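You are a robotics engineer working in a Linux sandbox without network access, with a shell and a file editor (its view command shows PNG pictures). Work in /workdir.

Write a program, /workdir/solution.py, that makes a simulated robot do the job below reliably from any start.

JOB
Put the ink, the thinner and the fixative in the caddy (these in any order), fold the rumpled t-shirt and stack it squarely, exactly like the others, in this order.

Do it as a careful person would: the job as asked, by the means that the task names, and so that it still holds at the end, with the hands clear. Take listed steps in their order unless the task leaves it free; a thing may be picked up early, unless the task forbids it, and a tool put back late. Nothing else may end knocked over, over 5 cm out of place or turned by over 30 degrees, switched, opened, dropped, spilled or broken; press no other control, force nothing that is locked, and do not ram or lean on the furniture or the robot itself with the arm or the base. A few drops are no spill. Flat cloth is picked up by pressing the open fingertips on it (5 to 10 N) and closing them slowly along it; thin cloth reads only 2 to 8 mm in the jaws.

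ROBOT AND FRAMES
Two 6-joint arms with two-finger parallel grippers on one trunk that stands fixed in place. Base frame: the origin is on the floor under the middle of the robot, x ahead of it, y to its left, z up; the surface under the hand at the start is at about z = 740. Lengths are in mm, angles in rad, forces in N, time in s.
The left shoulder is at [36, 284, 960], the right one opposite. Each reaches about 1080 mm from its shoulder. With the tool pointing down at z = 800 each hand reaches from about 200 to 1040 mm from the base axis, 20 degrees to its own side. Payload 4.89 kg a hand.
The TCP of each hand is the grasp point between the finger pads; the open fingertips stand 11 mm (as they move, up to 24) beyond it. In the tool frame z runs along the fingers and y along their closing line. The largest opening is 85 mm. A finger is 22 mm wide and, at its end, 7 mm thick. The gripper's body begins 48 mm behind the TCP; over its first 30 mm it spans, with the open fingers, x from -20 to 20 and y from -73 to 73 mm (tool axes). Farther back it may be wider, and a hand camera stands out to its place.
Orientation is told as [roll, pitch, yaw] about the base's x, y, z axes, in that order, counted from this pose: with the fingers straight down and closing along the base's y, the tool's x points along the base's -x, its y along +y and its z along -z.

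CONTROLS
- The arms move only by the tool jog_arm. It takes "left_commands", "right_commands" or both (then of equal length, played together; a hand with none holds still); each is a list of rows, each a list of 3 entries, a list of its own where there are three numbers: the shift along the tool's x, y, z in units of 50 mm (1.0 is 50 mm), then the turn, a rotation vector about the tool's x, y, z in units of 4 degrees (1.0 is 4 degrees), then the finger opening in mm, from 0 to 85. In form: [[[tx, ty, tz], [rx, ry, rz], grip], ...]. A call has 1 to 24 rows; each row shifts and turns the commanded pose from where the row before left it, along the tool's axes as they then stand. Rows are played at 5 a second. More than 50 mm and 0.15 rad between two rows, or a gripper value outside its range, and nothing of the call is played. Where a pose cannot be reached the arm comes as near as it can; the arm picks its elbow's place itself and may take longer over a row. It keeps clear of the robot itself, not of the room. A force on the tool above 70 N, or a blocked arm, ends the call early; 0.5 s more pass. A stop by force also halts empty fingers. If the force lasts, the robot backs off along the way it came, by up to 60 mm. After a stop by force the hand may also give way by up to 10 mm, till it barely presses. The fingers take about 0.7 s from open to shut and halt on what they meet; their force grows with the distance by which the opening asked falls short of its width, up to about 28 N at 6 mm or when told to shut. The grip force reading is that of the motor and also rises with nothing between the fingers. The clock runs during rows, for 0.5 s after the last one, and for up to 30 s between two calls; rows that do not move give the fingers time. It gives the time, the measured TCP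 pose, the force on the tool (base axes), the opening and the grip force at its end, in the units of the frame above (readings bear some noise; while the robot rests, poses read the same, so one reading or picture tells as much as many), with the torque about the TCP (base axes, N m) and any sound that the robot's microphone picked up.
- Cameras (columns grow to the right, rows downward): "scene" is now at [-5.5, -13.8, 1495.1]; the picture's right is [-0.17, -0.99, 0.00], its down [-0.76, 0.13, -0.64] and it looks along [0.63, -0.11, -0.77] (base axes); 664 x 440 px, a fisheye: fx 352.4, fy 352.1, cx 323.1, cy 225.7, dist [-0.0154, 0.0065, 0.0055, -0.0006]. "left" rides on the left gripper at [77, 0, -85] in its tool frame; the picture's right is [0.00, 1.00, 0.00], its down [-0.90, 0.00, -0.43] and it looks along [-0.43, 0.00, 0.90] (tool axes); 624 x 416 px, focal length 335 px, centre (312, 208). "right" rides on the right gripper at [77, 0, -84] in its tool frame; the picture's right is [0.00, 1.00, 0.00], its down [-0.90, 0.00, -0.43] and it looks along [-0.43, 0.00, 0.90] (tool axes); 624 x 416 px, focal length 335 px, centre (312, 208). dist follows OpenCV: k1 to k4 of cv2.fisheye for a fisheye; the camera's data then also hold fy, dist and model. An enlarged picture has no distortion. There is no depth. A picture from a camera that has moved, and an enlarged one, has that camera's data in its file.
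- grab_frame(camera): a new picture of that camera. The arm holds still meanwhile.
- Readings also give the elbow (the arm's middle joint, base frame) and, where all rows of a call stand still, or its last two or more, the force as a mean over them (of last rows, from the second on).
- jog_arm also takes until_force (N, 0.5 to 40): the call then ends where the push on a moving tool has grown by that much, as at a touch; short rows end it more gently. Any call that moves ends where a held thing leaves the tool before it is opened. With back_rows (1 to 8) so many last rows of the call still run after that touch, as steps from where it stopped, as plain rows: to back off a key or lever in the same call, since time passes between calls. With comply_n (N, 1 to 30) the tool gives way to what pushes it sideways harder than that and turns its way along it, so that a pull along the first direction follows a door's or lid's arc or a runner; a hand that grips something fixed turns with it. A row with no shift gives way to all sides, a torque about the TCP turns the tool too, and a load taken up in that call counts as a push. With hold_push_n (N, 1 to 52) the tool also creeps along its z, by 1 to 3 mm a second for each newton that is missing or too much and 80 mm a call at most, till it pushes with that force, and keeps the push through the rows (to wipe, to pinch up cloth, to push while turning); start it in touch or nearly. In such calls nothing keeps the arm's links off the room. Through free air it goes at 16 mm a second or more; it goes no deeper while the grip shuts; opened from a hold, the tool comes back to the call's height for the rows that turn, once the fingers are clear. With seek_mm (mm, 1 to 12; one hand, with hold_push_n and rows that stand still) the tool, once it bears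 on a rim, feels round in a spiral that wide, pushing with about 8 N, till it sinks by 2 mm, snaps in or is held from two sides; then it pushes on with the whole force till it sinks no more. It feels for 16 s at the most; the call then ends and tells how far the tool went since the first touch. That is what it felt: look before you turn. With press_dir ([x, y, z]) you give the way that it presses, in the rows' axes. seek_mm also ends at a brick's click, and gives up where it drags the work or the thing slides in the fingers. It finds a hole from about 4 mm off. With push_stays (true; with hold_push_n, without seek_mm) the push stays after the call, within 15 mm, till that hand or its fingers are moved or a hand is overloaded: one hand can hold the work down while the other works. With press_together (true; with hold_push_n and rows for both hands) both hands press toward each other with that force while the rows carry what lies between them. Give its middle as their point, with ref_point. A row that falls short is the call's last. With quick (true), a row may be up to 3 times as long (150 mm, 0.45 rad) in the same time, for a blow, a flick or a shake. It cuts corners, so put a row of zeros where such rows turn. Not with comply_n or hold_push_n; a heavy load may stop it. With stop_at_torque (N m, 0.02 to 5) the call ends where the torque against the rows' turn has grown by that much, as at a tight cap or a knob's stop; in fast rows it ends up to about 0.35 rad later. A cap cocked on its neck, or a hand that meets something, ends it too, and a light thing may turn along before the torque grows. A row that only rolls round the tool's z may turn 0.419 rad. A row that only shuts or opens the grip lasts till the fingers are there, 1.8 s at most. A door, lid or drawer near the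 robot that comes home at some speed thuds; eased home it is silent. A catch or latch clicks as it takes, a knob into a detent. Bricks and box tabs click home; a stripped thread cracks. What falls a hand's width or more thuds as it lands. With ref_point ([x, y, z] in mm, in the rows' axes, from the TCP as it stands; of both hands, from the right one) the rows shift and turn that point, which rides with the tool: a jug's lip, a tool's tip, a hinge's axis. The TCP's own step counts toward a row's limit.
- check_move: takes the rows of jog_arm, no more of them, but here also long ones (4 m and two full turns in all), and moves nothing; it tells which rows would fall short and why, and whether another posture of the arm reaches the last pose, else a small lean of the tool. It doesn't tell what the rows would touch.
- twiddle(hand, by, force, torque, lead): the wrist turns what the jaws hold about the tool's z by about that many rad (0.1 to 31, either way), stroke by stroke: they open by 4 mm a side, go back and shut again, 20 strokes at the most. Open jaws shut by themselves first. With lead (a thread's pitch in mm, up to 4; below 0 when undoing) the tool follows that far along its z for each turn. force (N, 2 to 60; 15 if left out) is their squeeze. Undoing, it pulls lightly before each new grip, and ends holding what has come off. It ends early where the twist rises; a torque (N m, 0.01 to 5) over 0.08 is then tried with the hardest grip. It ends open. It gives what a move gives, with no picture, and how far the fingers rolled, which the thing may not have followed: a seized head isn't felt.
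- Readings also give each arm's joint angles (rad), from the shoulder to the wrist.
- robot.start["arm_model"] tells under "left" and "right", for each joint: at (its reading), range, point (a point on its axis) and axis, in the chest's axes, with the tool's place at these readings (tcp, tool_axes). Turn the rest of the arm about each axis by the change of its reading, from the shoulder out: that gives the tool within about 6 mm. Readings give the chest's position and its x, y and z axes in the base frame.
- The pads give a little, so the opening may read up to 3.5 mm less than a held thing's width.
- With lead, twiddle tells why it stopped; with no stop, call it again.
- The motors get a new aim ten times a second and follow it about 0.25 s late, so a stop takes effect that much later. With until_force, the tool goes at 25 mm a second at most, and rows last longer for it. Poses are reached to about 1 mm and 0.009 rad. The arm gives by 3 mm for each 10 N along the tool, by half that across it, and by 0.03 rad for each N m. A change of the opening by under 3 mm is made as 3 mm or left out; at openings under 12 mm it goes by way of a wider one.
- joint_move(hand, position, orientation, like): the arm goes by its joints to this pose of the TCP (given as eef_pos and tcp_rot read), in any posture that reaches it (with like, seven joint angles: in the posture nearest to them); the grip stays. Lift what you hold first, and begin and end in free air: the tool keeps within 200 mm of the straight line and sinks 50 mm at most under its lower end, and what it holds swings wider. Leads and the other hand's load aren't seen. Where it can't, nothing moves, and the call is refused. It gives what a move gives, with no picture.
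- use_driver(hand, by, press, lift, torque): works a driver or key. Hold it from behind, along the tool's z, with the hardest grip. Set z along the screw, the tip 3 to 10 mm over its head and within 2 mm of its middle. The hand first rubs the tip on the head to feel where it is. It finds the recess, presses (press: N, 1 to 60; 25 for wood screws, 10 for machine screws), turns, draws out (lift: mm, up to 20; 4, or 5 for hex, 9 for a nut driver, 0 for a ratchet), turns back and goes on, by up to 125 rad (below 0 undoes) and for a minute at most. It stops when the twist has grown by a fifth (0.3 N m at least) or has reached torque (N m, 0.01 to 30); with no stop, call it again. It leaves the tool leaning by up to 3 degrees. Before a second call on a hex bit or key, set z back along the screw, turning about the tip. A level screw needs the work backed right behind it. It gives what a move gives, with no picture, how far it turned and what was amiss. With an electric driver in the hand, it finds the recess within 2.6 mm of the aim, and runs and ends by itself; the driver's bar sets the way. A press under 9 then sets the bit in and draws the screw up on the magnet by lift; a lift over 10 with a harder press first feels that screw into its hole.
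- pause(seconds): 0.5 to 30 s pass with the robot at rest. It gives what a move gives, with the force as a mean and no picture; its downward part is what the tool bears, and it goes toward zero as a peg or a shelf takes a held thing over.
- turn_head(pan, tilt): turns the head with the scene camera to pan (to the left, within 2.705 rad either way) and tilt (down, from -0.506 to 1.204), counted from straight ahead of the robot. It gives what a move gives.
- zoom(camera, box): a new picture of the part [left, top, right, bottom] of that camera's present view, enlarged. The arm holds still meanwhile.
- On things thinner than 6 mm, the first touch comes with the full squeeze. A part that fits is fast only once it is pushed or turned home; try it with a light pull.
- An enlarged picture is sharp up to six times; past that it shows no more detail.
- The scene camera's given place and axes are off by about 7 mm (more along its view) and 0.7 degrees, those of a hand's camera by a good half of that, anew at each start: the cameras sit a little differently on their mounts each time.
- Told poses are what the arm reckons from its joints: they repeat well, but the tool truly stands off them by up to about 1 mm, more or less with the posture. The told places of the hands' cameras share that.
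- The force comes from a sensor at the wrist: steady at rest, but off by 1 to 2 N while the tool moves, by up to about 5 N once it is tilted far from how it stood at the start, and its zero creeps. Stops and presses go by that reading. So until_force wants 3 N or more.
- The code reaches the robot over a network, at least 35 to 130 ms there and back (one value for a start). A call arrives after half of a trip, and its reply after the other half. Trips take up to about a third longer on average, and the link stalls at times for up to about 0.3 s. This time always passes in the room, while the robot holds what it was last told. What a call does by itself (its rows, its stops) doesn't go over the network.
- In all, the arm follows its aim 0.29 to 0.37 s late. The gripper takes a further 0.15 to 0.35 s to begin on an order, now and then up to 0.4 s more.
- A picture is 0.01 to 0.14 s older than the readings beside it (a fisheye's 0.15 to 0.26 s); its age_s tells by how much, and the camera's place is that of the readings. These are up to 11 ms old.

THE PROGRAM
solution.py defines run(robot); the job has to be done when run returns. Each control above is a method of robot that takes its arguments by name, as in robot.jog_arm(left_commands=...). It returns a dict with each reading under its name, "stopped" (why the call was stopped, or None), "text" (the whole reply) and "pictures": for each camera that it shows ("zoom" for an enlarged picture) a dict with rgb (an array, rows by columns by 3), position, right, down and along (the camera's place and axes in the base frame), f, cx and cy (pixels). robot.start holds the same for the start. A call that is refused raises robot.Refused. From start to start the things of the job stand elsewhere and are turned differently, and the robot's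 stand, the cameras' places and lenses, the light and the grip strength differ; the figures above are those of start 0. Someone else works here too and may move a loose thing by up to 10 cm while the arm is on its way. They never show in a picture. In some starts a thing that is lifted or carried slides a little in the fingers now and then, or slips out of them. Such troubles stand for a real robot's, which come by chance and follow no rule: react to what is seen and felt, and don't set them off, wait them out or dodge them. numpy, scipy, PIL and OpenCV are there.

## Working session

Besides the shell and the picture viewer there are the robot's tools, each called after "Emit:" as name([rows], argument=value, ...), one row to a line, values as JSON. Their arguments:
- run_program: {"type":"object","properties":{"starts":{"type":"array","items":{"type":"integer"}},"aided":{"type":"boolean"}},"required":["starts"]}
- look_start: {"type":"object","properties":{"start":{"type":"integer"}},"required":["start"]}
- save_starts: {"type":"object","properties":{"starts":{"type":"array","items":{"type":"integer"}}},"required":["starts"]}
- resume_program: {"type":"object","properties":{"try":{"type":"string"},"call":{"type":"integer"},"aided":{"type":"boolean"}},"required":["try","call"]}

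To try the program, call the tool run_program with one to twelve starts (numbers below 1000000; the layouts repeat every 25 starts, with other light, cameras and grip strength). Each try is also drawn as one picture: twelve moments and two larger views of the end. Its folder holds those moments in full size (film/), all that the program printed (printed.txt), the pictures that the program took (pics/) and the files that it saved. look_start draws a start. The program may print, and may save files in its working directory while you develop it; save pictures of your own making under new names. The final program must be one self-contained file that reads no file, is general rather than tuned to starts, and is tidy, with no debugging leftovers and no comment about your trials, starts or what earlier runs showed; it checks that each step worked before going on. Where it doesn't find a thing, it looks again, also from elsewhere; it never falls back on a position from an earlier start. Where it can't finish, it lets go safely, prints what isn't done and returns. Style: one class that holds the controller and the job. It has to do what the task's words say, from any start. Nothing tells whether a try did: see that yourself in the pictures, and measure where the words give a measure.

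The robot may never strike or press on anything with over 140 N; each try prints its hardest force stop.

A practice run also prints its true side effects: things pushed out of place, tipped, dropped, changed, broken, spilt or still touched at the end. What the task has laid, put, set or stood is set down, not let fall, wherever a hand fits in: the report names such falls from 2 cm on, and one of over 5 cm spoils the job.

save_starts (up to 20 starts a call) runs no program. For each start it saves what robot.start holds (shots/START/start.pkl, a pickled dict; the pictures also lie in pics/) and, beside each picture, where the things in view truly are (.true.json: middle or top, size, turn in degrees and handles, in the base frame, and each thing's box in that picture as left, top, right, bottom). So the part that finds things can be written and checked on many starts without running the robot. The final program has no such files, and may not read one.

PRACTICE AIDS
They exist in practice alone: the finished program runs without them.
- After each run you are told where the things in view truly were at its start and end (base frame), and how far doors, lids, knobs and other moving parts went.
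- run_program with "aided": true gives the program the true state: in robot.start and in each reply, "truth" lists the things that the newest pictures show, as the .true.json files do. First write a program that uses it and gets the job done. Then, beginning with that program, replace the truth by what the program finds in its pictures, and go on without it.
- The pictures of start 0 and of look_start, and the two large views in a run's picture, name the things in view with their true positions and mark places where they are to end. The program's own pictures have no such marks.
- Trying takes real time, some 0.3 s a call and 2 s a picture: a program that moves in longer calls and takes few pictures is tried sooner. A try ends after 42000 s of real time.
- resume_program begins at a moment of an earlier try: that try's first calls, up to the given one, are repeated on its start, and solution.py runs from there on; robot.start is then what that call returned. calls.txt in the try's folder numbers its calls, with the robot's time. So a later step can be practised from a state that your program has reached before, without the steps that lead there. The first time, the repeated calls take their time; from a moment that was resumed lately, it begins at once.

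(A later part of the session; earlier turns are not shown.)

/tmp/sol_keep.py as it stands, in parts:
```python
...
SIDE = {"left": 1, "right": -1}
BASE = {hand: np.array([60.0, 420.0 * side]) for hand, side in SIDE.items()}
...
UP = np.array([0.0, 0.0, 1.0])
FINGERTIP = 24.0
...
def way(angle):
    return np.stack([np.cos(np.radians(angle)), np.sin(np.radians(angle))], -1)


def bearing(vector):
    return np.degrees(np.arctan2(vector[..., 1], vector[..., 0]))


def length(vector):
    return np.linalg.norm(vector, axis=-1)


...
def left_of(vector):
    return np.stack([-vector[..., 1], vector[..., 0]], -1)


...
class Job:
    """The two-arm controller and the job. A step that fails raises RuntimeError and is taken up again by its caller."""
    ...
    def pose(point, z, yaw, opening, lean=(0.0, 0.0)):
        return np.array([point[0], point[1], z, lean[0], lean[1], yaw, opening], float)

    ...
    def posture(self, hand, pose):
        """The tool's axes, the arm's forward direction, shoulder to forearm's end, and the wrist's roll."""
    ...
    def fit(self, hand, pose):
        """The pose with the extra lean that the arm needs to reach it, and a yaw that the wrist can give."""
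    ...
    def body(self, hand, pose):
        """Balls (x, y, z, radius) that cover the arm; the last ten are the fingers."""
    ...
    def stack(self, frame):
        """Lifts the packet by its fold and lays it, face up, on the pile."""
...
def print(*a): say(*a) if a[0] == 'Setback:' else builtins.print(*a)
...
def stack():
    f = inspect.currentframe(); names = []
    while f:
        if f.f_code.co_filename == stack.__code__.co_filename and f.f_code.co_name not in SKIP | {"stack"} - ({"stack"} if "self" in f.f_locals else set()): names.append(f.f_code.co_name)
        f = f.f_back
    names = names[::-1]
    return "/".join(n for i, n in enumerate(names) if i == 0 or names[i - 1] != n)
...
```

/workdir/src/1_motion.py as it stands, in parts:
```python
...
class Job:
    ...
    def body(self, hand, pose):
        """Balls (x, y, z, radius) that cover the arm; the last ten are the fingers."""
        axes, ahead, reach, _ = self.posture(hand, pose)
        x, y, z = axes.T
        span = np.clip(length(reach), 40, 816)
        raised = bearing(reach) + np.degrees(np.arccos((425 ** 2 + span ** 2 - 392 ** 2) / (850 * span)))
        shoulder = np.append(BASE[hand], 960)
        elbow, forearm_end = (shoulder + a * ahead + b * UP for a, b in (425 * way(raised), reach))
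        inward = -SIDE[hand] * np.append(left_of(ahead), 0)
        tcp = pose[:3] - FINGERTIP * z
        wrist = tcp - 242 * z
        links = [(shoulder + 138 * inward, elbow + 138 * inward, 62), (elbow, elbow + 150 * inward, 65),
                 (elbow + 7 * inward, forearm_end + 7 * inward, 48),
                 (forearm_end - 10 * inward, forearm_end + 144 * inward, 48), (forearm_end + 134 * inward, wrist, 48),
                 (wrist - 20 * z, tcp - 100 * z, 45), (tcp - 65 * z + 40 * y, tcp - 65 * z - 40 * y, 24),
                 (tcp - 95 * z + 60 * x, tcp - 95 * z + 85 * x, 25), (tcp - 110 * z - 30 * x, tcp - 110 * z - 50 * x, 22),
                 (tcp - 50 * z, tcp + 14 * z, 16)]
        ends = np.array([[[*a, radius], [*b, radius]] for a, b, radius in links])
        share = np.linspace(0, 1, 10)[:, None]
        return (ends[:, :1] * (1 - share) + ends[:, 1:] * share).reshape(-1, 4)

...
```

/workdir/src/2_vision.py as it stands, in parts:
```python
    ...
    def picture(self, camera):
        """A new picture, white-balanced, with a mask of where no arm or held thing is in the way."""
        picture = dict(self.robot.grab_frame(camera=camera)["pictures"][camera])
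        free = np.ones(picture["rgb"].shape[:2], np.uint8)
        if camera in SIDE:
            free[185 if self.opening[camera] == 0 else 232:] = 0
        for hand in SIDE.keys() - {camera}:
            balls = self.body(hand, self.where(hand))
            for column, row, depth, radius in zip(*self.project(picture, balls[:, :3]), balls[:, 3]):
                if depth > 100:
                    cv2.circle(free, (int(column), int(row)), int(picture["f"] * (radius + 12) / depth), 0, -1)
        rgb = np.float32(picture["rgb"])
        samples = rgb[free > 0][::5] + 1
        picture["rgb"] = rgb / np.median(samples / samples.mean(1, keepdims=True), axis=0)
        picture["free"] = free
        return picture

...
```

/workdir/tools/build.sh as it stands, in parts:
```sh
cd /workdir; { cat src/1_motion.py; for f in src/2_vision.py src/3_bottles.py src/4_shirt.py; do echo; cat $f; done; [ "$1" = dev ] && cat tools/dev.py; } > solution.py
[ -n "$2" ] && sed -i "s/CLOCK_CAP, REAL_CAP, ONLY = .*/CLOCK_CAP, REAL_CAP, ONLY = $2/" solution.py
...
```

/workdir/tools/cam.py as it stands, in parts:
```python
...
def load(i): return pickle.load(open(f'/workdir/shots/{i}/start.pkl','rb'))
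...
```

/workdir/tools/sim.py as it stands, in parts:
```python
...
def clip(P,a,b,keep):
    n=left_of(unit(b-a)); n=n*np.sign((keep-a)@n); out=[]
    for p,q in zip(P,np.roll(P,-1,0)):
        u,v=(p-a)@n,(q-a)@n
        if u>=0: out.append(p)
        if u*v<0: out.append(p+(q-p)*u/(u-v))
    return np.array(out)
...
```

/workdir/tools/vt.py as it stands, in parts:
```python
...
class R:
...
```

```bash
cd /workdir && cat > tools/probe.py <<'E'
import sys; sys.path.insert(0,'/workdir/tools')
from vt import *
import pickle,collections
j=Job(R(load(0)))
D=sum((pickle.load(open(f,'rb')) for f in sorted(glob.glob('/workdir/runs/013_*/probe.pkl'))),[])
names='upper elbow fore wr1 wr2 tool body cam back fing'.split()
def pairs(L,Rr):
    a,b=j.body('left',L),j.body('right',Rr)
    G=length(a[:,None,:3]-b[:,:3])-a[:,None,3]-b[:,3]
    return G.reshape(10,10,10,10).min((1,3))
why=collections.Counter(); B=[]; free=[]
for m,tr,text in D:
    o='left' if m=='right' else 'right'
    ms=re.findall(r'(left|right) hand would fall short: row [\d, ]+ \(row (\d+): ([^;]*); short by ([\d.]+) mm',text)
    why[ms[0][2] if ms else text[:40]]+=1
    if not ms: free.append({h:tr[h][-1] for h in SIDE}); continue
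    h,r,w,s=min(ms,key=lambda x:int(x[1])); r=int(r)
    if r<3 or 'other arm' not in w or h!=m: why['early '+w]+=1; continue
    a,b=tr[m][r-1],tr[m][r]; p=b+(a-b)*min(float(s)/15,1)
    B.append({m:p,o:tr[o][-1]})
    free+= [{m:q,o:tr[o][-1]} for q in tr[m][2:r]]
pickle.dump((B,free),open('/tmp/bf.pkl','wb'))
print(why,len(B),len(free))
st=collections.defaultdict(list)
for c in B:
    G=pairs(c['left'],c['right']); i,k=np.unravel_index(G.argmin(),G.shape); st[tuple(sorted((i,k)))].append(G.min())
for k in sorted(st): v=np.array(st[k]); print(names[k[0]],names[k[1]],len(v),np.percentile(v,[0,10,50,90,100]).round())
E
python3 tools/probe.py
```

```text
Counter({'the arm would meet the other arm': 1340, 'every row is in reach': 77, "the arm would meet the robot's body": 25, "early the arm would meet the robot's body": 25}) 1340 14821
upper wr1 88 [-33. -30. -21.   5.  23.]
upper wr2 43 [-22. -20.  -1.  22.  33.]
upper tool 136 [-19. -17.  -9.  30.  42.]
upper body 14 [-4.  2. 24. 31. 33.]
upper cam 51 [-24. -20.  10.  19.  21.]
upper back 12 [-28. -19.  16.  31.  37.]
upper fing 2 [16. 18. 27. 35. 37.]
elbow elbow 2 [19. 21. 29. 37. 39.]
elbow wr1 20 [-17. -16.   9.  18.  26.]
elbow wr2 35 [-9. -5.  5. 25. 36.]
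elbow tool 85 [-7.  2. 21. 33. 42.]
elbow body 16 [ 6. 10. 25. 38. 44.]
elbow cam 22 [-15. -10.   8.  22.  25.]
elbow back 15 [-6.  2. 15. 26. 42.]
elbow fing 3 [ 1.  5. 21. 31. 33.]
fore wr1 6 [-23. -18.   4.  11.  12.]
fore wr2 7 [-14. -14. -13. -11. -10.]
fore tool 39 [-15. -13.  -8.   6.  16.]
fore body 10 [-10.  -2.   7.  17.  27.]
fore cam 6 [-18. -18.  -6.  11.  17.]
fore back 2 [-8. -6. -1.  4.  6.]
fore fing 11 [-8. -5.  3. 11. 14.]
wr1 wr1 20 [-4. -2.  7. 15. 16.]
wr1 wr2 86 [-27. -24. -11.   5.   9.]
wr1 tool 131 [-26. -23. -16.   5.  14.]
wr1 body 30 [-19. -12.   1.  16.  25.]
wr1 cam 16 [-29. -28.  -9.   4.   6.]
wr1 back 20 [-31. -25. -10.   1.  11.]
wr1 fing 23 [-12.  -8.   2.  21.  26.]
wr2 wr2 14 [-18. -18. -14.   2.  12.]
wr2 tool 36 [-17. -16. -11.  -4.  12.]
wr2 body 27 [-12.  -7.  -2.   2.   6.]
wr2 cam 25 [-21. -18. -15.  -2.  13.]
wr2 back 12 [-23. -20. -15.  -9.  -8.]
wr2 fing 10 [-11.  -9.  -1.  11.  21.]
tool tool 15 [-38. -24.  -7.  -4.   1.]
tool body 81 [-46. -33.  -8.   2.  20.]
tool cam 60 [-43. -40. -18. -10.   4.]
tool back 43 [-38. -33. -22.  -3.   5.]
tool fing 11 [-5. -3.  7. 13. 18.]
body body 12 [-39. -38. -25.  -9.   7.]
body cam 16 [-40. -36. -31. -15.  10.]
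body back 3 [-38. -36. -27.  -7.  -2.]
body fing 4 [-31. -31. -27. -21. -19.]
cam cam 7 [-38. -35. -20. -14.  -6.]
cam back 5 [-36. -35. -32. -18. -17.]
cam fing 7 [-37. -37. -35. -19.  -9.]
back back 1 [-35. -35. -35. -35. -35.]
```

```bash
cd /workdir && cat > /tmp/fit.py <<'E'
import sys; sys.path.insert(0,'/workdir/tools')
from vt import *
import pickle
from scipy.optimize import least_squares
j=Job(R(load(0))); B,free=pickle.load(open('/tmp/bf.pkl','rb'))
def skel(hand,pose):
    axes, ahead, reach, _ = j.posture(hand, pose); x,y,z=axes.T
    span = np.clip(length(reach), 40, 816)
    raised = bearing(reach) + np.degrees(np.arccos((425 ** 2 + span ** 2 - 392 ** 2) / (850 * span)))
    sh = np.append(BASE[hand], 960); el,fe=(sh + a * ahead + b * UP for a, b in (425 * way(raised), reach))
    inw = -SIDE[hand] * np.append(left_of(ahead), 0); tcp=pose[:3]-FINGERTIP*z
    return np.array([sh,el,fe,tcp-242*z,tcp,inw,x,y,z])
S={h:np.array([skel(h,c[h]) for c in B]) for h in SIDE}
def segd(a,b,c,d):
    u,v,w=b-a,d-c,a-c; A,Bq,C,Dd,E=[(p*q).sum(-1) for p,q in((u,u),(u,v),(v,v),(u,w),(v,w))]
    s=np.clip((Bq*E-C*Dd)/(A*C-Bq*Bq+1e-9),0,1)
    for _ in range(3): t=np.clip((E+s*Bq)/(C+1e-9),0,1); s=np.clip((t*Bq-Dd)/(A+1e-9),0,1)
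    return length(w+s[...,None]*u-t[...,None]*v)
def links(s,p):
    sh,el,fe,wr,tcp,inw,x,y,z=s.transpose(1,0,2)
    L=[(sh+p[0]*inw,el+p[1]*inw,p[2]),(el+p[3]*inw,fe+p[4]*inw,p[5]),(fe+p[6]*inw,wr,p[7]),(wr,tcp-p[8]*z,p[9]),(tcp-p[8]*z,tcp-p[10]*z,p[11]),(el+p[1]*inw,el+p[3]*inw,p[12]),(fe+p[4]*inw,fe+p[6]*inw,p[13])]
    return np.stack([l[0] for l in L],1),np.stack([l[1] for l in L],1),np.array([l[2] for l in L])
def G(p,S):
    a,b,r=links(S['left'],p); c,d,_=links(S['right'],p)
    return segd(a[:,:,None],b[:,:,None],c[:,None],d[:,None])-r[:,None]-r
res=lambda p:G(p,S).min((1,2))
for p0 in ([138,138,75,7,7,48,134,48,100,45,0,30,60,40],[134,134,75,0,0,55,134,45,140,45,20,40,50,30],[0,138,75,138,0,55,134,45,140,45,20,40,30,30],[134,134,80,134,134,55,134,45,140,45,20,40,30,30]):
    r=least_squares(res,np.array(p0,float),loss='soft_l1',f_scale=3); e=res(r.x); print(r.x,np.percentile(e,[0,1,10,50,90,99,100]))
E
python3 /tmp/fit.py
```

```text
[164.5 146.2  52.3  15.8 -15.5  50.7 106.5  45.9  34.1  44.5  63.   41.4  97.7  68. ] [-55.3 -37.  -17.9  -0.   21.4  50.5  78.1]
[163.4 145.2  51.3 -34.7 -15.   69.6 127.5  47.8 145.4  -7.8  34.3  46.2  97.2  30. ] [-58.7 -38.7 -18.5   0.1  21.7  47.9  76.4]
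[165.  146.6  51.6  21.4 -17.2  50.1 108.6  46.3 149.4  40.1  35.5  45.7  97.1  66.8] [-57.4 -37.3 -18.   -0.1  21.   48.7  77.8]
[163.6 141.7  51.6 -66.7 180.8   1.1 123.5  48.6 137.4  32.1  21.4  46.   99.8   0.8] [-60.4 -41.5 -20.    0.1  24.1  68.  123.7]
```

```bash
cd /workdir && cat >> /tmp/fit.py <<'E'
E
python3 - <<'E'
src=open('/tmp/fit.py').read().split('def links')[0]; exec(src)
def balls(s,p,kind):
    sh,el,fe,wr,tcp,inw,x,y,z=s.transpose(1,0,2); out=[]
    for k,(a,b,r) in zip(kind,p.reshape(-1,3)):
        if k=='u': out.append(sh+(el-sh)*a/425+b*inw)
        if k=='f': out.append(el+(fe-el)*a/392+b*inw)
        if k=='w': out.append(fe+(wr-fe-134*inw)*a/100+b*inw)
        if k=='t': out.append(tcp-a*z+b*x)
    return np.stack(out,1),p[2::3]
def res(p,kind):
    a,r=balls(S['left'],p,kind); b,_=balls(S['right'],p,kind)
    return (length(a[:,:,None]-b[:,None])-r[:,None]-r).min((1,2))
for nu in (3,5,7):
    I=[('u',a,138,60) for a in np.linspace(0,425,nu)]+[('f',a,7,50) for a in np.linspace(0,392,nu)]+[('f',0,80,70),('w',0,70,50),('w',0,134,50),('w',50,134,50),('w',100,134,50)]+[('t',a,0,45) for a in (190,140,90,40)]+[('t',90,70,20)]
    kind=[i[0] for i in I]; p0=np.array([i[1:] for i in I],float).ravel()
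    r=least_squares(res,p0,args=(kind,),loss='soft_l1',f_scale=3,max_nfev=60); e=res(r.x,kind); print(nu,np.percentile(e,[0,1,10,50,90,99,100])); print(list(zip(kind,r.x.reshape(-1,3).round().tolist())))
E
```

```text
3 [-44.2 -24.3  -8.5  -0.1  11.5  28.7  43.7]
[('u', [25.0, 138.0, 93.0]), ('u', [211.0, 136.0, 59.0]), ('u', [383.0, 154.0, 95.0]), ('f', [107.0, 3.0, 67.0]), ('f', [246.0, -6.0, 59.0]), ('f', [400.0, 3.0, 63.0]), ('f', [-12.0, 116.0, 83.0]), ('w', [5.0, 41.0, 51.0]), ('w', [-26.0, 141.0, 34.0]), ('w', [24.0, 139.0, 36.0]), ('w', [89.0, 127.0, 54.0]), ('t', [182.0, -0.0, 41.0]), ('t', [138.0, -2.0, 40.0]), ('t', [94.0, -36.0, 21.0]), ('t', [23.0, 1.0, 42.0]), ('t', [94.0, 93.0, 8.0])]
5 [-38.9 -25.1  -7.8  -0.1  10.5  27.9  36.4]
[('u', [-4.0, 132.0, 92.0]), ('u', [49.0, 144.0, 78.0]), ('u', [195.0, 136.0, 56.0]), ('u', [265.0, 134.0, 56.0]), ('u', [384.0, 154.0, 94.0]), ('f', [0.0, 7.0, 50.0]), ('f', [110.0, 2.0, 65.0]), ('f', [211.0, 4.0, 47.0]), ('f', [290.0, -10.0, 62.0]), ('f', [399.0, 3.0, 63.0]), ('f', [-28.0, 95.0, 89.0]), ('w', [-13.0, 55.0, 44.0]), ('w', [-26.0, 143.0, 32.0]), ('w', [22.0, 141.0, 35.0]), ('w', [89.0, 126.0, 55.0]), ('t', [174.0, 0.0, 41.0]), ('t', [145.0, -30.0, 19.0]), ('t', [92.0, -12.0, 40.0]), ('t', [16.0, 1.0, 39.0]), ('t', [92.0, 95.0, 6.0])]
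7 [-40.1 -24.8  -8.2  -0.2  10.9  25.3  33.6]
[('u', [-6.0, 132.0, 93.0]), ('u', [46.0, 144.0, 79.0]), ('u', [138.0, 137.0, 51.0]), ('u', [202.0, 136.0, 54.0]), ('u', [266.0, 133.0, 57.0]), ('u', [385.0, 156.0, 93.0]), ('u', [376.0, 135.0, 79.0]), ('f', [-0.0, 7.0, 50.0]), ('f', [91.0, -2.0, 62.0]), ('f', [131.0, 3.0, 56.0]), ('f', [211.0, 5.0, 46.0]), ('f', [276.0, -9.0, 59.0]), ('f', [337.0, 2.0, 58.0]), ('f', [398.0, 2.0, 63.0]), ('f', [-23.0, 94.0, 86.0]), ('w', [-4.0, 57.0, 45.0]), ('w', [-26.0, 143.0, 32.0]), ('w', [20.0, 143.0, 32.0]), ('w', [88.0, 125.0, 57.0]), ('t', [175.0, 0.0, 41.0]), ('t', [148.0, -26.0, 22.0]), ('t', [90.0, -5.0, 44.0]), ('t', [12.0, -2.0, 37.0]), ('t', [91.0, 99.0, 3.0])]
```

```bash
cd /workdir && python3 - <<'E'
s=open('src/1_motion.py').read()
old=s[s.index("        links = [(shoulder + 138"):s.index("                 (wrist - 20 * z")]
new='''        links = [(shoulder + 136 * inward, shoulder + 136 * inward + 0.1 * (elbow - shoulder), 92),
                 (shoulder + 138 * inward, elbow + 138 * inward, 62),
                 (elbow + 80 * inward, elbow + 155 * inward - 0.1 * (elbow - shoulder), 100),
                 (elbow, forearm_end, 62), (forearm_end, forearm_end + 144 * inward, 50),
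                 (forearm_end + 134 * inward, wrist, 48),
'''
s=s.replace(old,new); open('src/1_motion.py','w').write(s)
s=open('tools/probe.py').read().replace("'upper elbow","'shoulder upper elbow").replace("reshape(10,10,10,10)","reshape(11,10,11,10)"); open('tools/probe.py','w').write(s)
E
python3 tools/probe.py | awk '{print}' | head -70
```

```text
Counter({'the arm would meet the other arm': 1340, 'every row is in reach': 77, "the arm would meet the robot's body": 25, "early the arm would meet the robot's body": 25}) 1340 14821
shoulder wr1 25 [-34. -29. -23. -18. -15.]
shoulder wr2 5 [-14. -13. -10.  -8.  -8.]
shoulder tool 15 [-17. -14. -12. -10.  -9.]
shoulder body 9 [-9. -9. -1.  4.  9.]
shoulder cam 44 [-23. -21. -15. -11.  -9.]
shoulder back 7 [-30. -22. -16. -14. -14.]
upper wr1 53 [-35. -34. -29. -14.  -4.]
upper wr2 14 [-22. -22. -18. -13. -11.]
upper tool 68 [-19. -18. -14.  -9.  -5.]
upper body 2 [-4. -4. -4. -3. -3.]
upper cam 9 [-24. -24. -20. -19. -15.]
upper back 1 [-28. -28. -28. -28. -28.]
elbow elbow 2 [-10. -10.  -9.  -8.  -7.]
elbow fore 1 [-33. -33. -33. -33. -33.]
elbow wr1 46 [-32. -29. -25. -17. -13.]
elbow wr2 44 [-26. -20. -13. -11. -10.]
elbow tool 137 [-24. -19. -13.  -7.  -0.]
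elbow body 19 [-17. -13.  -6.   4.  10.]
elbow cam 25 [-43. -29. -16. -11.  -7.]
elbow back 24 [-30. -26. -16.  -5.   2.]
elbow fing 4 [-15. -11.  -1.   7.  10.]
fore wr1 30 [-42. -18.  -8.   3.   6.]
fore wr2 6 [-21. -21. -20. -18. -18.]
fore tool 32 [-22. -20. -17. -13.  -4.]
fore body 15 [-18. -14.   4.  16.  19.]
fore cam 14 [-26. -24. -10.   6.  10.]
fore back 2 [-15. -14. -11.  -8.  -7.]
fore fing 16 [-17. -13.   3.  12.  17.]
wr1 wr2 91 [-29. -26. -13.   3.  10.]
wr1 tool 134 [-28. -25. -18.   3.  12.]
wr1 body 26 [-21. -14.  -6.  11.  17.]
wr1 cam 11 [-31. -31. -19.  -2.   4.]
wr1 back 18 [-33. -28. -16.  -2.   3.]
wr1 fing 18 [-14. -11.  -1.  18.  20.]
wr2 wr2 11 [-18. -18. -15. -14. -12.]
wr2 tool 33 [-17. -16. -11.  -7.  -3.]
wr2 body 25 [-12.  -7.  -2.   2.   6.]
wr2 cam 22 [-21. -19. -15. -11.  -5.]
wr2 back 12 [-23. -20. -15.  -9.  -8.]
wr2 fing 9 [-11.  -9.  -3.   6.  10.]
tool tool 15 [-38. -24.  -7.  -4.   1.]
tool body 80 [-46. -33. -10.   2.  16.]
tool cam 60 [-43. -40. -18. -10.   4.]
tool back 43 [-38. -33. -22.  -3.   5.]
tool fing 11 [-5. -3.  7. 13. 18.]
body body 11 [-39. -38. -25. -20.  -8.]
body cam 15 [-40. -36. -32. -17.  10.]
body back 3 [-38. -36. -27.  -7.  -2.]
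body fing 4 [-31. -31. -27. -21. -19.]
cam cam 6 [-38. -36. -25. -13.  -6.]
cam back 5 [-36. -35. -32. -18. -17.]
cam fing 7 [-37. -37. -35. -19.  -9.]
back back 1 [-35. -35. -35. -35. -35.]
```

```bash
cd /workdir && sed -i 's/(elbow - shoulder), 92)/(elbow - shoulder), 86)/; s/(elbow - shoulder), 100)/(elbow - shoulder), 96)/' src/1_motion.py && cat tools/ends.py tools/stages.py tools/folds.py && python3 tools/ends.py 011 e 78 79 81 82 84 85 88 91 97 98
```

```text
"""ends.py PRE OUT starts : final top view of the stack (big)"""
import sys; exec(open('/workdir/tools/vt.py').read())
pre,out=sys.argv[1:3]; ims=[]
for st in sys.argv[3:]:
    run=f'{pre}_start{st}'; L=looks(run,'pile')
    F=sorted(glob.glob(f'/workdir/runs/{run}/pics/*.png')); f=L[-1][1][0]; p=loadpic(f); T=truth(int(st)%25)
    j,_=setup(run); fr=j.pile[0]; s=0.7; a=np.arange(165,-165,-s); b=np.arange(150,-150,-s)
    P=place(fr,a[:,None,None],b[None,:,None]); c,r,_=j.project(p,np.dstack([P,np.full(P.shape[:2],792)]))
    im=u8(cv2.remap(np.float32(p['rgb']),c,r,cv2.INTER_CUBIC)); h=j.pile[1]
    cv2.rectangle(im,(int((150-h[1])/s),int((165-h[0])/s)),(int((150+h[1])/s),int((165+h[0])/s)),(0,255,0),1); cv2.putText(im,st,(3,14),0,.5,(255,255,0)); ims.append(im)
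sheet(out,ims,4)
"""stages.py PRE OUT SCALE starts : fold stages in the shirt's frame (from the last flat_frame on)"""
import sys; exec(open('/workdir/tools/vt.py').read())
pre,out,s=sys.argv[1],sys.argv[2],float(sys.argv[3]); rows=[]
def fine(j,P,fr,a,b,z):
    Q=place(fr,a[:,None,None],b[None,:,None]); Q=np.dstack([Q,np.full(Q.shape[:2],z)]); im=np.zeros(Q.shape,np.float32); best=np.full(Q.shape[:2],1e9)
    for p in P:
        c,r,_=j.project(p,Q); ok=cv2.remap(p['free'],c,r,cv2.INTER_NEAREST)>0; d=np.where(ok,length(Q[...,:2]-p['position'][:2]),1e9); t=d<best; im[t]=cv2.remap(np.float32(p['rgb']),c,r,cv2.INTER_CUBIC)[t]; best=np.minimum(best,d)
    return u8(im*200/np.percentile(im,95))
for st in sys.argv[4:]:
    st,*k=st.split(':'); run=f'{pre}_start{st}'; j,T=setup(run); n=0; fl=[]
    for l in open(f'/workdir/runs/{run}/log.txt'):
        if l[0].isdigit(): n=int(l.split()[0])
        if l.startswith('   flat_frame (('): fl.append((n,[float(x) for x in re.findall(r'-?\d+\.?\d*',l)]))
    n0,_=fl[int(k[0]) if k else -1]; L=[x for x in looks(run) if x[0]>=n0][:5]; row=[]
    for i,(n,F) in enumerate(L):
        P=[getpic(j,f) for f in F]; j.find_cloth(P,746)
        if i==0: fr=j.flat_frame(j.find_hem(None))
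        w=250 if i<2 else 140; a=np.arange(470,-25,-s); b=np.arange(w,-w,-s); im=fine(j,P,fr,a,b,746 if i<3 else 756)
        for y,c in ((0,(255,255,0)),(92,(0,255,0)),(-92,(0,255,0))):
            x=int((w-y)/s); im[::4,x]=c
        for y in (0,223): im[int((470-y)/s),::4]=(0,255,0)
        cv2.putText(im,f'{st}:{n}',(3,12),0,.45,(255,255,0)); row.append(im)
    rows.append(np.hstack(row))
sheet(out,rows,1)
"""folds.py PRE starts: side-fold statistics"""
import sys; exec(open('/workdir/tools/vt.py').read())
num=lambda l:[float(x) for x in re.findall(r'-?\d+\.?\d*',l)]
def collar(j,fr,c=0):
    a,b=local(fr,j.outline); T=[]
    for s in (1,-1):
        m=(s*(b-c)>25)&(s*(b-c)<85); k=m&(a<a[m].min()+2.5); T.append(j.outline[k].mean(0))
    return np.array(local(fr,(T[0]+T[1])/2)),length(T[0]-T[1])
pre=sys.argv[1]
for st in sys.argv[2:]:
    run=f'{pre}_start{st}'; j,T=setup(run); LK=dict(looks(run)); n=0; lines=open(f'/workdir/runs/{run}/log.txt').read().split('\n'); fr=None; plan=None
    for i,l in enumerate(lines):
        if l[:1].isdigit(): n=int(l.split()[0])
        if l.startswith('   flat_frame (('):
            j.find_cloth([getpic(j,f) for f in LK[n]],746); fr=j.flat_frame(j.find_hem(None))
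            if fr: c0=collar(j,fr); e0=j.edges(fr,400); print(st,n,'flat collar',c0[0],round(c0[1]),'len',round(local(fr,j.cloth)[0].max()),'hem',e0,'ang',round(bearing(fr[1])))
        if l.startswith('   plan'): plan=num(l); room=num(lines[i+1])
        if 'fold_side/grasp/pinch' in l: W=re.findall(r' w(\d+\.\d)',l)
        if l.startswith('   cloth True') and 'fold_side/look' in lines[i-1] and fr and len(plan)==10:
            j.find_cloth([getpic(j,f) for f in LK[n]],750); c=collar(j,fr,c0[0][1]); S=np.array([local(fr,np.array(plan[k:k+2])) for k in (0,2)]); G=np.array([local(fr,np.array(plan[k:k+2])) for k in (4,7)]); o=np.argsort(S[:,0]); side=int(np.sign(S[0,1])); k=(side+1)//2
            Rr=np.array(room[1:]).reshape(2,7); e=j.edges(fr,400)
            print('    side %2d'%side,'slv',*('%4d'%x for x in (S[o[0],0],side*(S[o[0],1]-c0[0][1]),side*(G[o[0],1]-c0[0][1]))),'lr'[o[0]],'tw%4d'%wrap(Rr[o[0],5]-bearing(fr[1]),180),'w',W[o[0]],'-> shift%4d'%(side*(c[0][1]-c0[0][1])),'crease',*('%4d'%(side*(j.edges(fr,s)[k]-c[0][1])) for s in (55,90,130,223)),
              '| hem',*('%4d'%x for x in (S[o[1],0],side*S[o[1],1],side*G[o[1],1])),'tw%4d'%wrap(Rr[o[1],5]-bearing(fr[1]),180),'w',W[o[1]],'-> shift%4d'%(side*(e[1-k]-e0[1-k])),'crease%4d'%(side*e[k]),'width',*('%4d'%np.ptp(j.edges(fr,s)) for s in (90,223,400))); c0=c; e0=eTraceback (most recent call last):
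  File "/workdir/tools/ends.py", line 7, in <module>
    j,_=setup(run); fr=j.pile[0]; s=0.7; a=np.arange(165,-165,-s); b=np.arange(150,-150,-s)
        ~~~~~^^^^^
  File "<string>", line 35, in setup
TypeError: 'NoneType' object is not subscriptable
```

View /workdir/view/e.png

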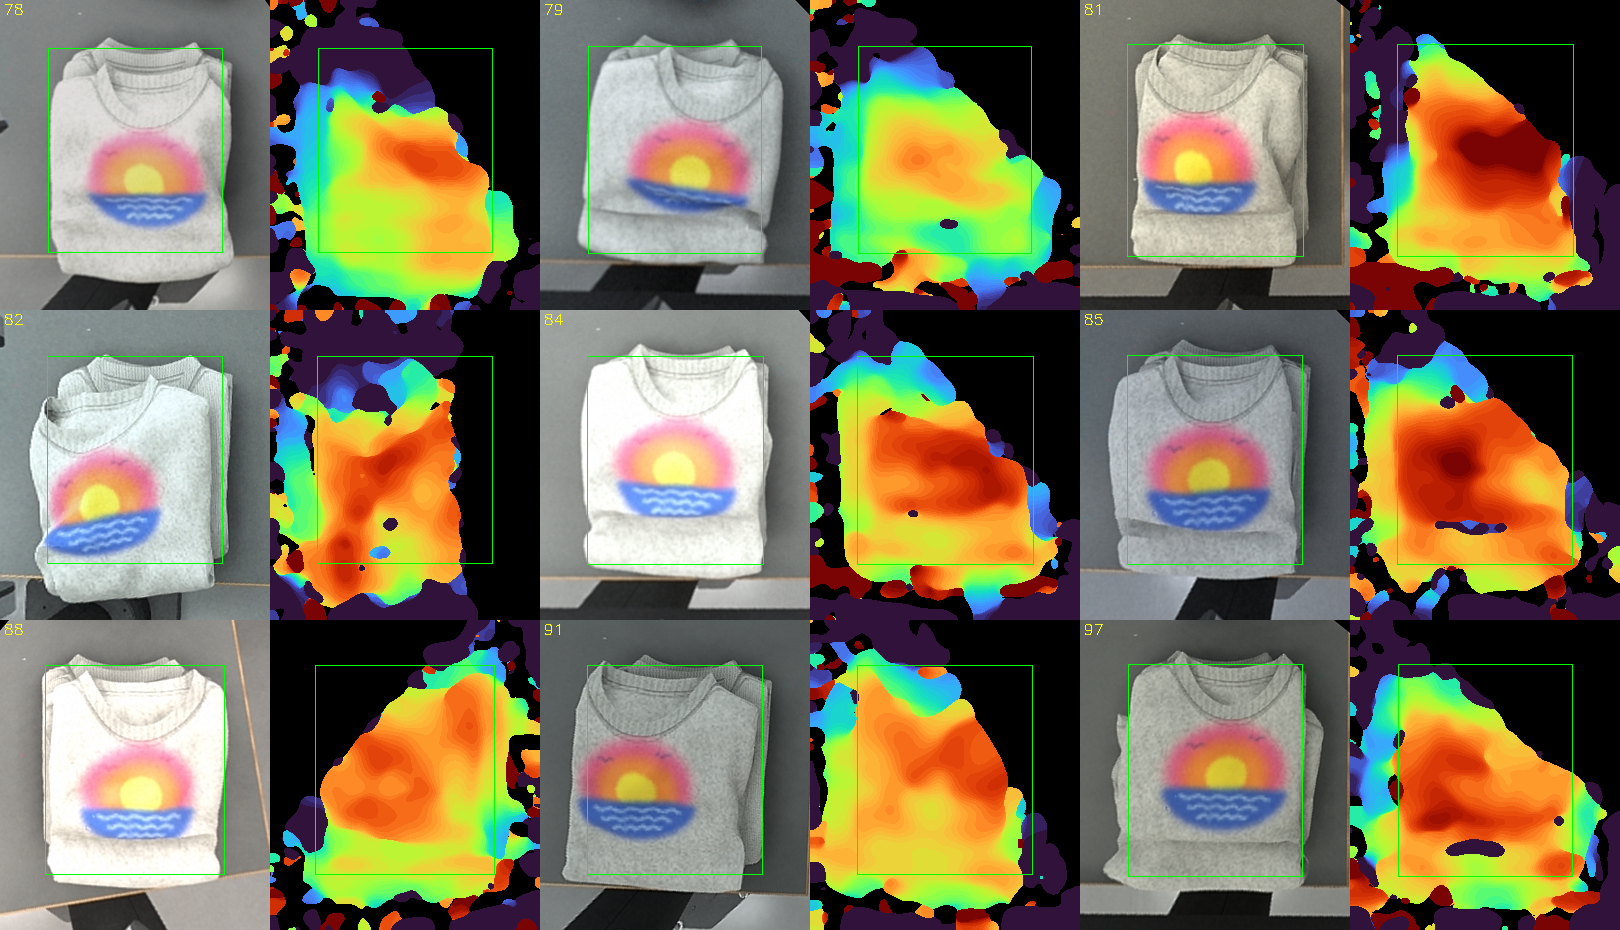

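```bash
cd /workdir && python3 tools/stages.py 011 a 1.3 81 82 91 97 && python3 tools/folds.py 011 78 79 81 82 84 85 88 91 97
```

```text
Traceback (most recent call last):
  File "/workdir/tools/stages.py", line 10, in <module>
    st,*k=st.split(':'); run=f'{pre}_start{st}'; j,T=setup(run); n=0; fl=[]
                                                     ~~~~~^^^^^
  File "<string>", line 35, in setup
TypeError: 'NoneType' object is not subscriptable
```

View /workdir/view/a.png

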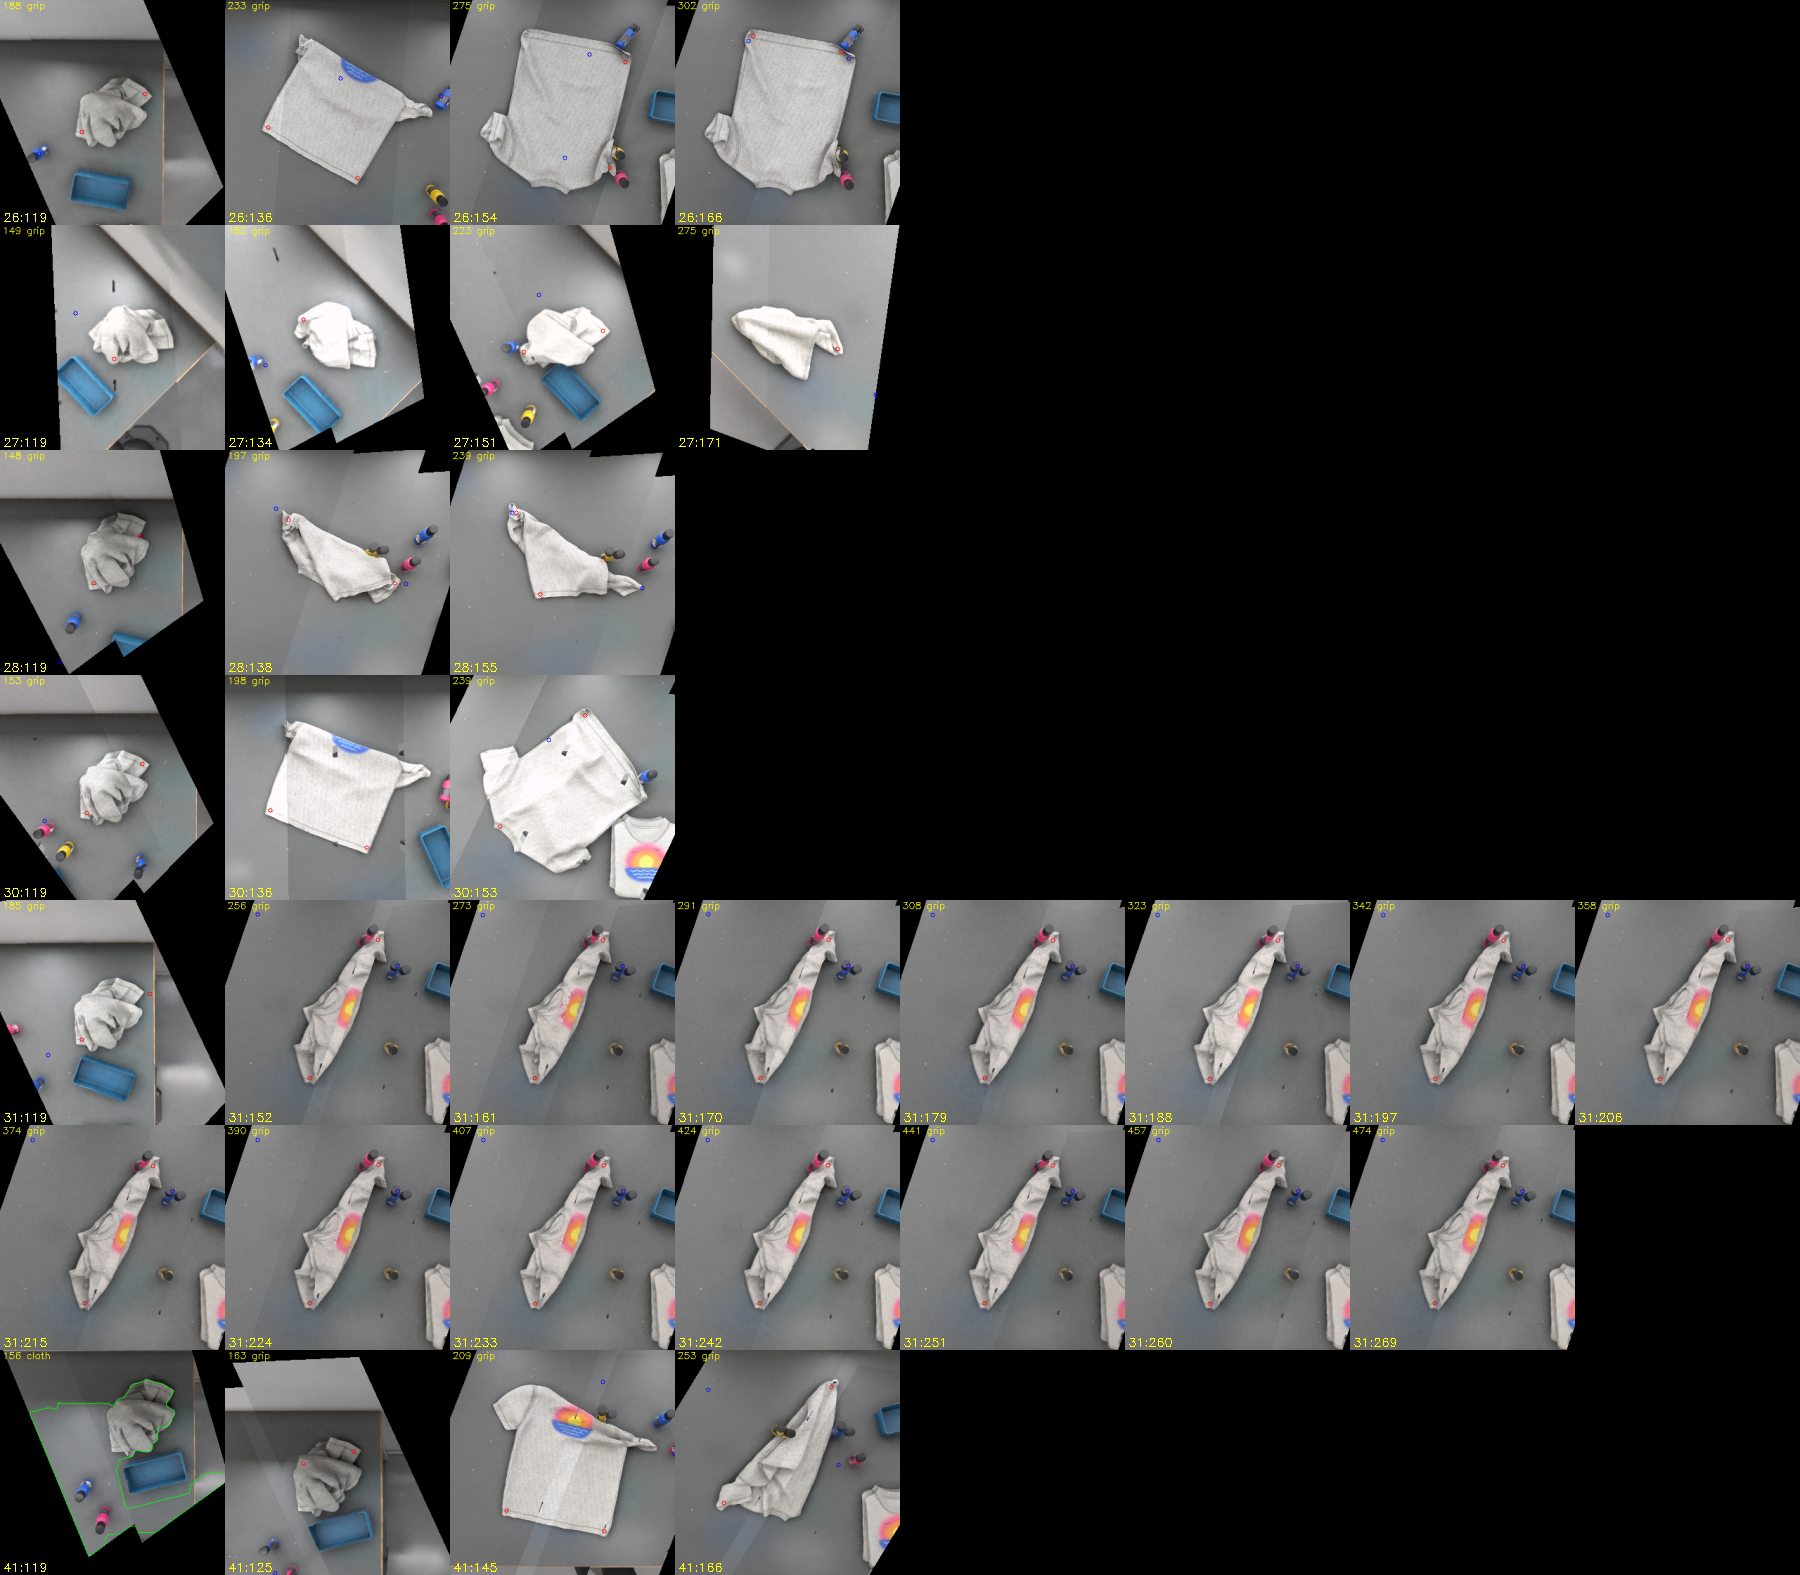

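```bash
cd /workdir && sed -i 's/balls = self.body(hand, self.where(hand))$/balls = self.body(hand, self.where(hand))[30:]/' src/2_vision.py && sed -i 's/"""Balls (x, y, z, radius) that cover the arm; the last ten are the fingers."""/"""Balls (x, y, z, radius) that cover the arm; the first thirty are the upper arm, the last ten the fingers."""/' src/1_motion.py && rm view/a.png; python3 tools/stages.py 011 a 1.3 81 82 91 97 && python3 tools/folds.py 011 78 79 81 82 84 85 88 91 97
```

```text
Traceback (most recent call last):
  File "/workdir/tools/stages.py", line 18, in <module>
    w=250 if i<2 else 140; a=np.arange(470,-25,-s); b=np.arange(w,-w,-s); im=fine(j,P,fr,a,b,746 if i<3 else 756)
                                                                             ~~~~^^^^^^^^^^^^^^^^^^^^^^^^^^^^^^^^
  File "/workdir/tools/stages.py", line 5, in fine
    Q=place(fr,a[:,None,None],b[None,:,None]); Q=np.dstack([Q,np.full(Q.shape[:2],z)]); im=np.zeros(Q.shape,np.float32); best=np.full(Q.shape[:2],1e9)
  File "<string>", line 64, in place
TypeError: 'NoneType' object is not subscriptable
```

```bash
cd /workdir && for s in 81 82 91 97; do python3 tools/stages.py 011 a 1.3 $s 2>&1 | tail -1; echo $s; done; grep -n "flat_frame" runs/011_start{81,82,91,97}/log.txt
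```

```text
81
82
91
TypeError: 'NoneType' object is not subscriptable
97
runs/011_start81/log.txt:108:   flat_frame None
runs/011_start81/log.txt:132:   flat_frame (([397.2, 230.4]), ([1. , 0.1]))
runs/011_start82/log.txt:125:   flat_frame None
runs/011_start82/log.txt:150:   flat_frame (([468.7,  94.1]), ([ 1. , -0.2]))
runs/011_start91/log.txt:108:   flat_frame None
runs/011_start91/log.txt:132:   flat_frame (([398.5, 305.9]), ([ 0.7, -0.7]))
runs/011_start97/log.txt:130:   flat_frame None
runs/011_start97/log.txt:154:   flat_frame (([342.4, 342. ]), ([ 0.9, -0.4]))
```

```bash
cd /workdir && python3 tools/stages.py 011 a 1.3 81 82 91 79 && python3 tools/folds.py 011 78 79 81 82 84 85 88 91 97
```

```text
78 98 flat collar [1.3 3.3] 94 len 447 hem [-162.1  162.4] ang -15
    side -1 slv  107  228  -25 l tw   0 w 2.9 -> shift   2 crease   81   82   84   86 | hem  436  136   46 tw   0 w 2.9 -> shift   9 crease  86 width  293  238  239
    side  1 slv  122  220   -8 l tw   0 w 3.6 -> shift   8 crease   99   98   96   88 | hem  432  132   61 tw  34 w 3.1 -> shift  13 crease  69 width  183  179  142
79 97 flat collar [ 4.1 -6.8] 97 len 444 hem [-162.5  162.7] ang -20
    side -1 slv  146  205  -21 l tw   0 w 3.8 -> shift   0 crease   72   79   83   85 | hem  427  138   44 tw   0 w 3.5 -> shift   8 crease  88 width  296  244  242
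    side  1 slv  123  219   -4 l tw   0 w 2.6 -> shift   5 crease  106  104  101   97 | hem  429  132   56 tw  44 w 3.2 -> shift   3 crease  69 width  188  188  153
81 97 flat collar [ 2.8 10.4] 92 len 441 hem [-155.9  155.5] ang 4
    side -1 slv  104  228  -11 l tw   0 w 2.4 -> shift   1 crease   98   98   99   97 | hem  415  136   46 tw   0 w 2.9 -> shift  -1 crease  87 width  320  251  244
    side  1 slv  117  212  -31 l tw   0 w 3.2 -> shift  -1 crease   65   67   70   73 | hem  428  142   48 tw  34 w 2.9 -> shift  10 crease  89 width  163  164  166
82 111 flat collar [5.3 6.8] 72 len 451 hem [-160.6  162.1] ang -13
    side -1 slv   95  216   -5 l tw   0 w 2.4 -> shift   0 crease   95   96   96   98 | hem  425  138   44 tw   0 w 4.0 -> shift   7 crease  90 width  299  259  245
    side  1 slv  127  228  -41 l tw   0 w 2.4 -> shift   6 crease   89   80   80   61 | hem  442  131   54 tw  30 w 3.2 -> shift   6 crease  69 width  178  163  154
84 136 flat collar [4.6 0.4] 97 len 443 hem [-159.3  159.3] ang -2
    side -1 slv  107  214  -16 l tw   0 w 3.1 -> shift   2 crease   70   76   79   84 | hem  424  139   43 tw   0 w 3.5 -> shift   7 crease  87 width  274  240  238
    side  1 slv  128  223   -6 l tw   0 w 2.8 -> shift   9 crease   94   93   86   90 | hem  432  129   63 tw  30 w 2.1 -> shift   5 crease  99 width  174  180  180
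85 115 flat collar [  4.6 -20.9] 101 len 419 hem [-157.8  162.3] ang -39
    side -1 slv  120  212  -56 l tw   0 w 3.0 -> shift  -1 crease   67   75   76   78 | hem  401  139   43 tw   0 w 3.7 -> shift  14 crease  88 width  275  239  236
    side  1 slv  126  191   36 l tw   0 w 3.0 -> shift   4 crease  104  104  102  103 | hem  416  130   59 tw  35 w 3.3 -> shift   2 crease  81 width  180  184  166
88 97 flat collar [3.1 5.5] 101 len 442 hem [-156.2  155.6] ang 10
    side -1 slv  106  228  -20 l tw   0 w 3.5 -> shift   5 crease   83   88   89   89 | hem  419  139   43 tw   0 w 2.6 -> shift   7 crease  87 width  299  243  236
    side  1 slv  122  208   -5 l tw   0 w 2.6 -> shift   1 crease   85   85   86   87 | hem  431  131   60 tw  34 w 2.6 -> shift  10 crease 100 width  174  175  177
91 97 flat collar [2.5 4.9] 100 len 448 hem [-160.6  160.5] ang -46
    side -1 slv  118  221  -14 l tw   0 w 1.9 -> shift   2 crease  108  105  108  109 | hem  430  136   46 tw   0 w 2.6 -> shift   8 crease 108 width  316  265  260
    side  1 slv  121  219  -44 l tw   0 w 3.8 -> shift   2 crease   69   72   73   69 | hem  438  133   33 tw   0 w 3.5 -> shift   9 crease  68 width  178  176  166
```

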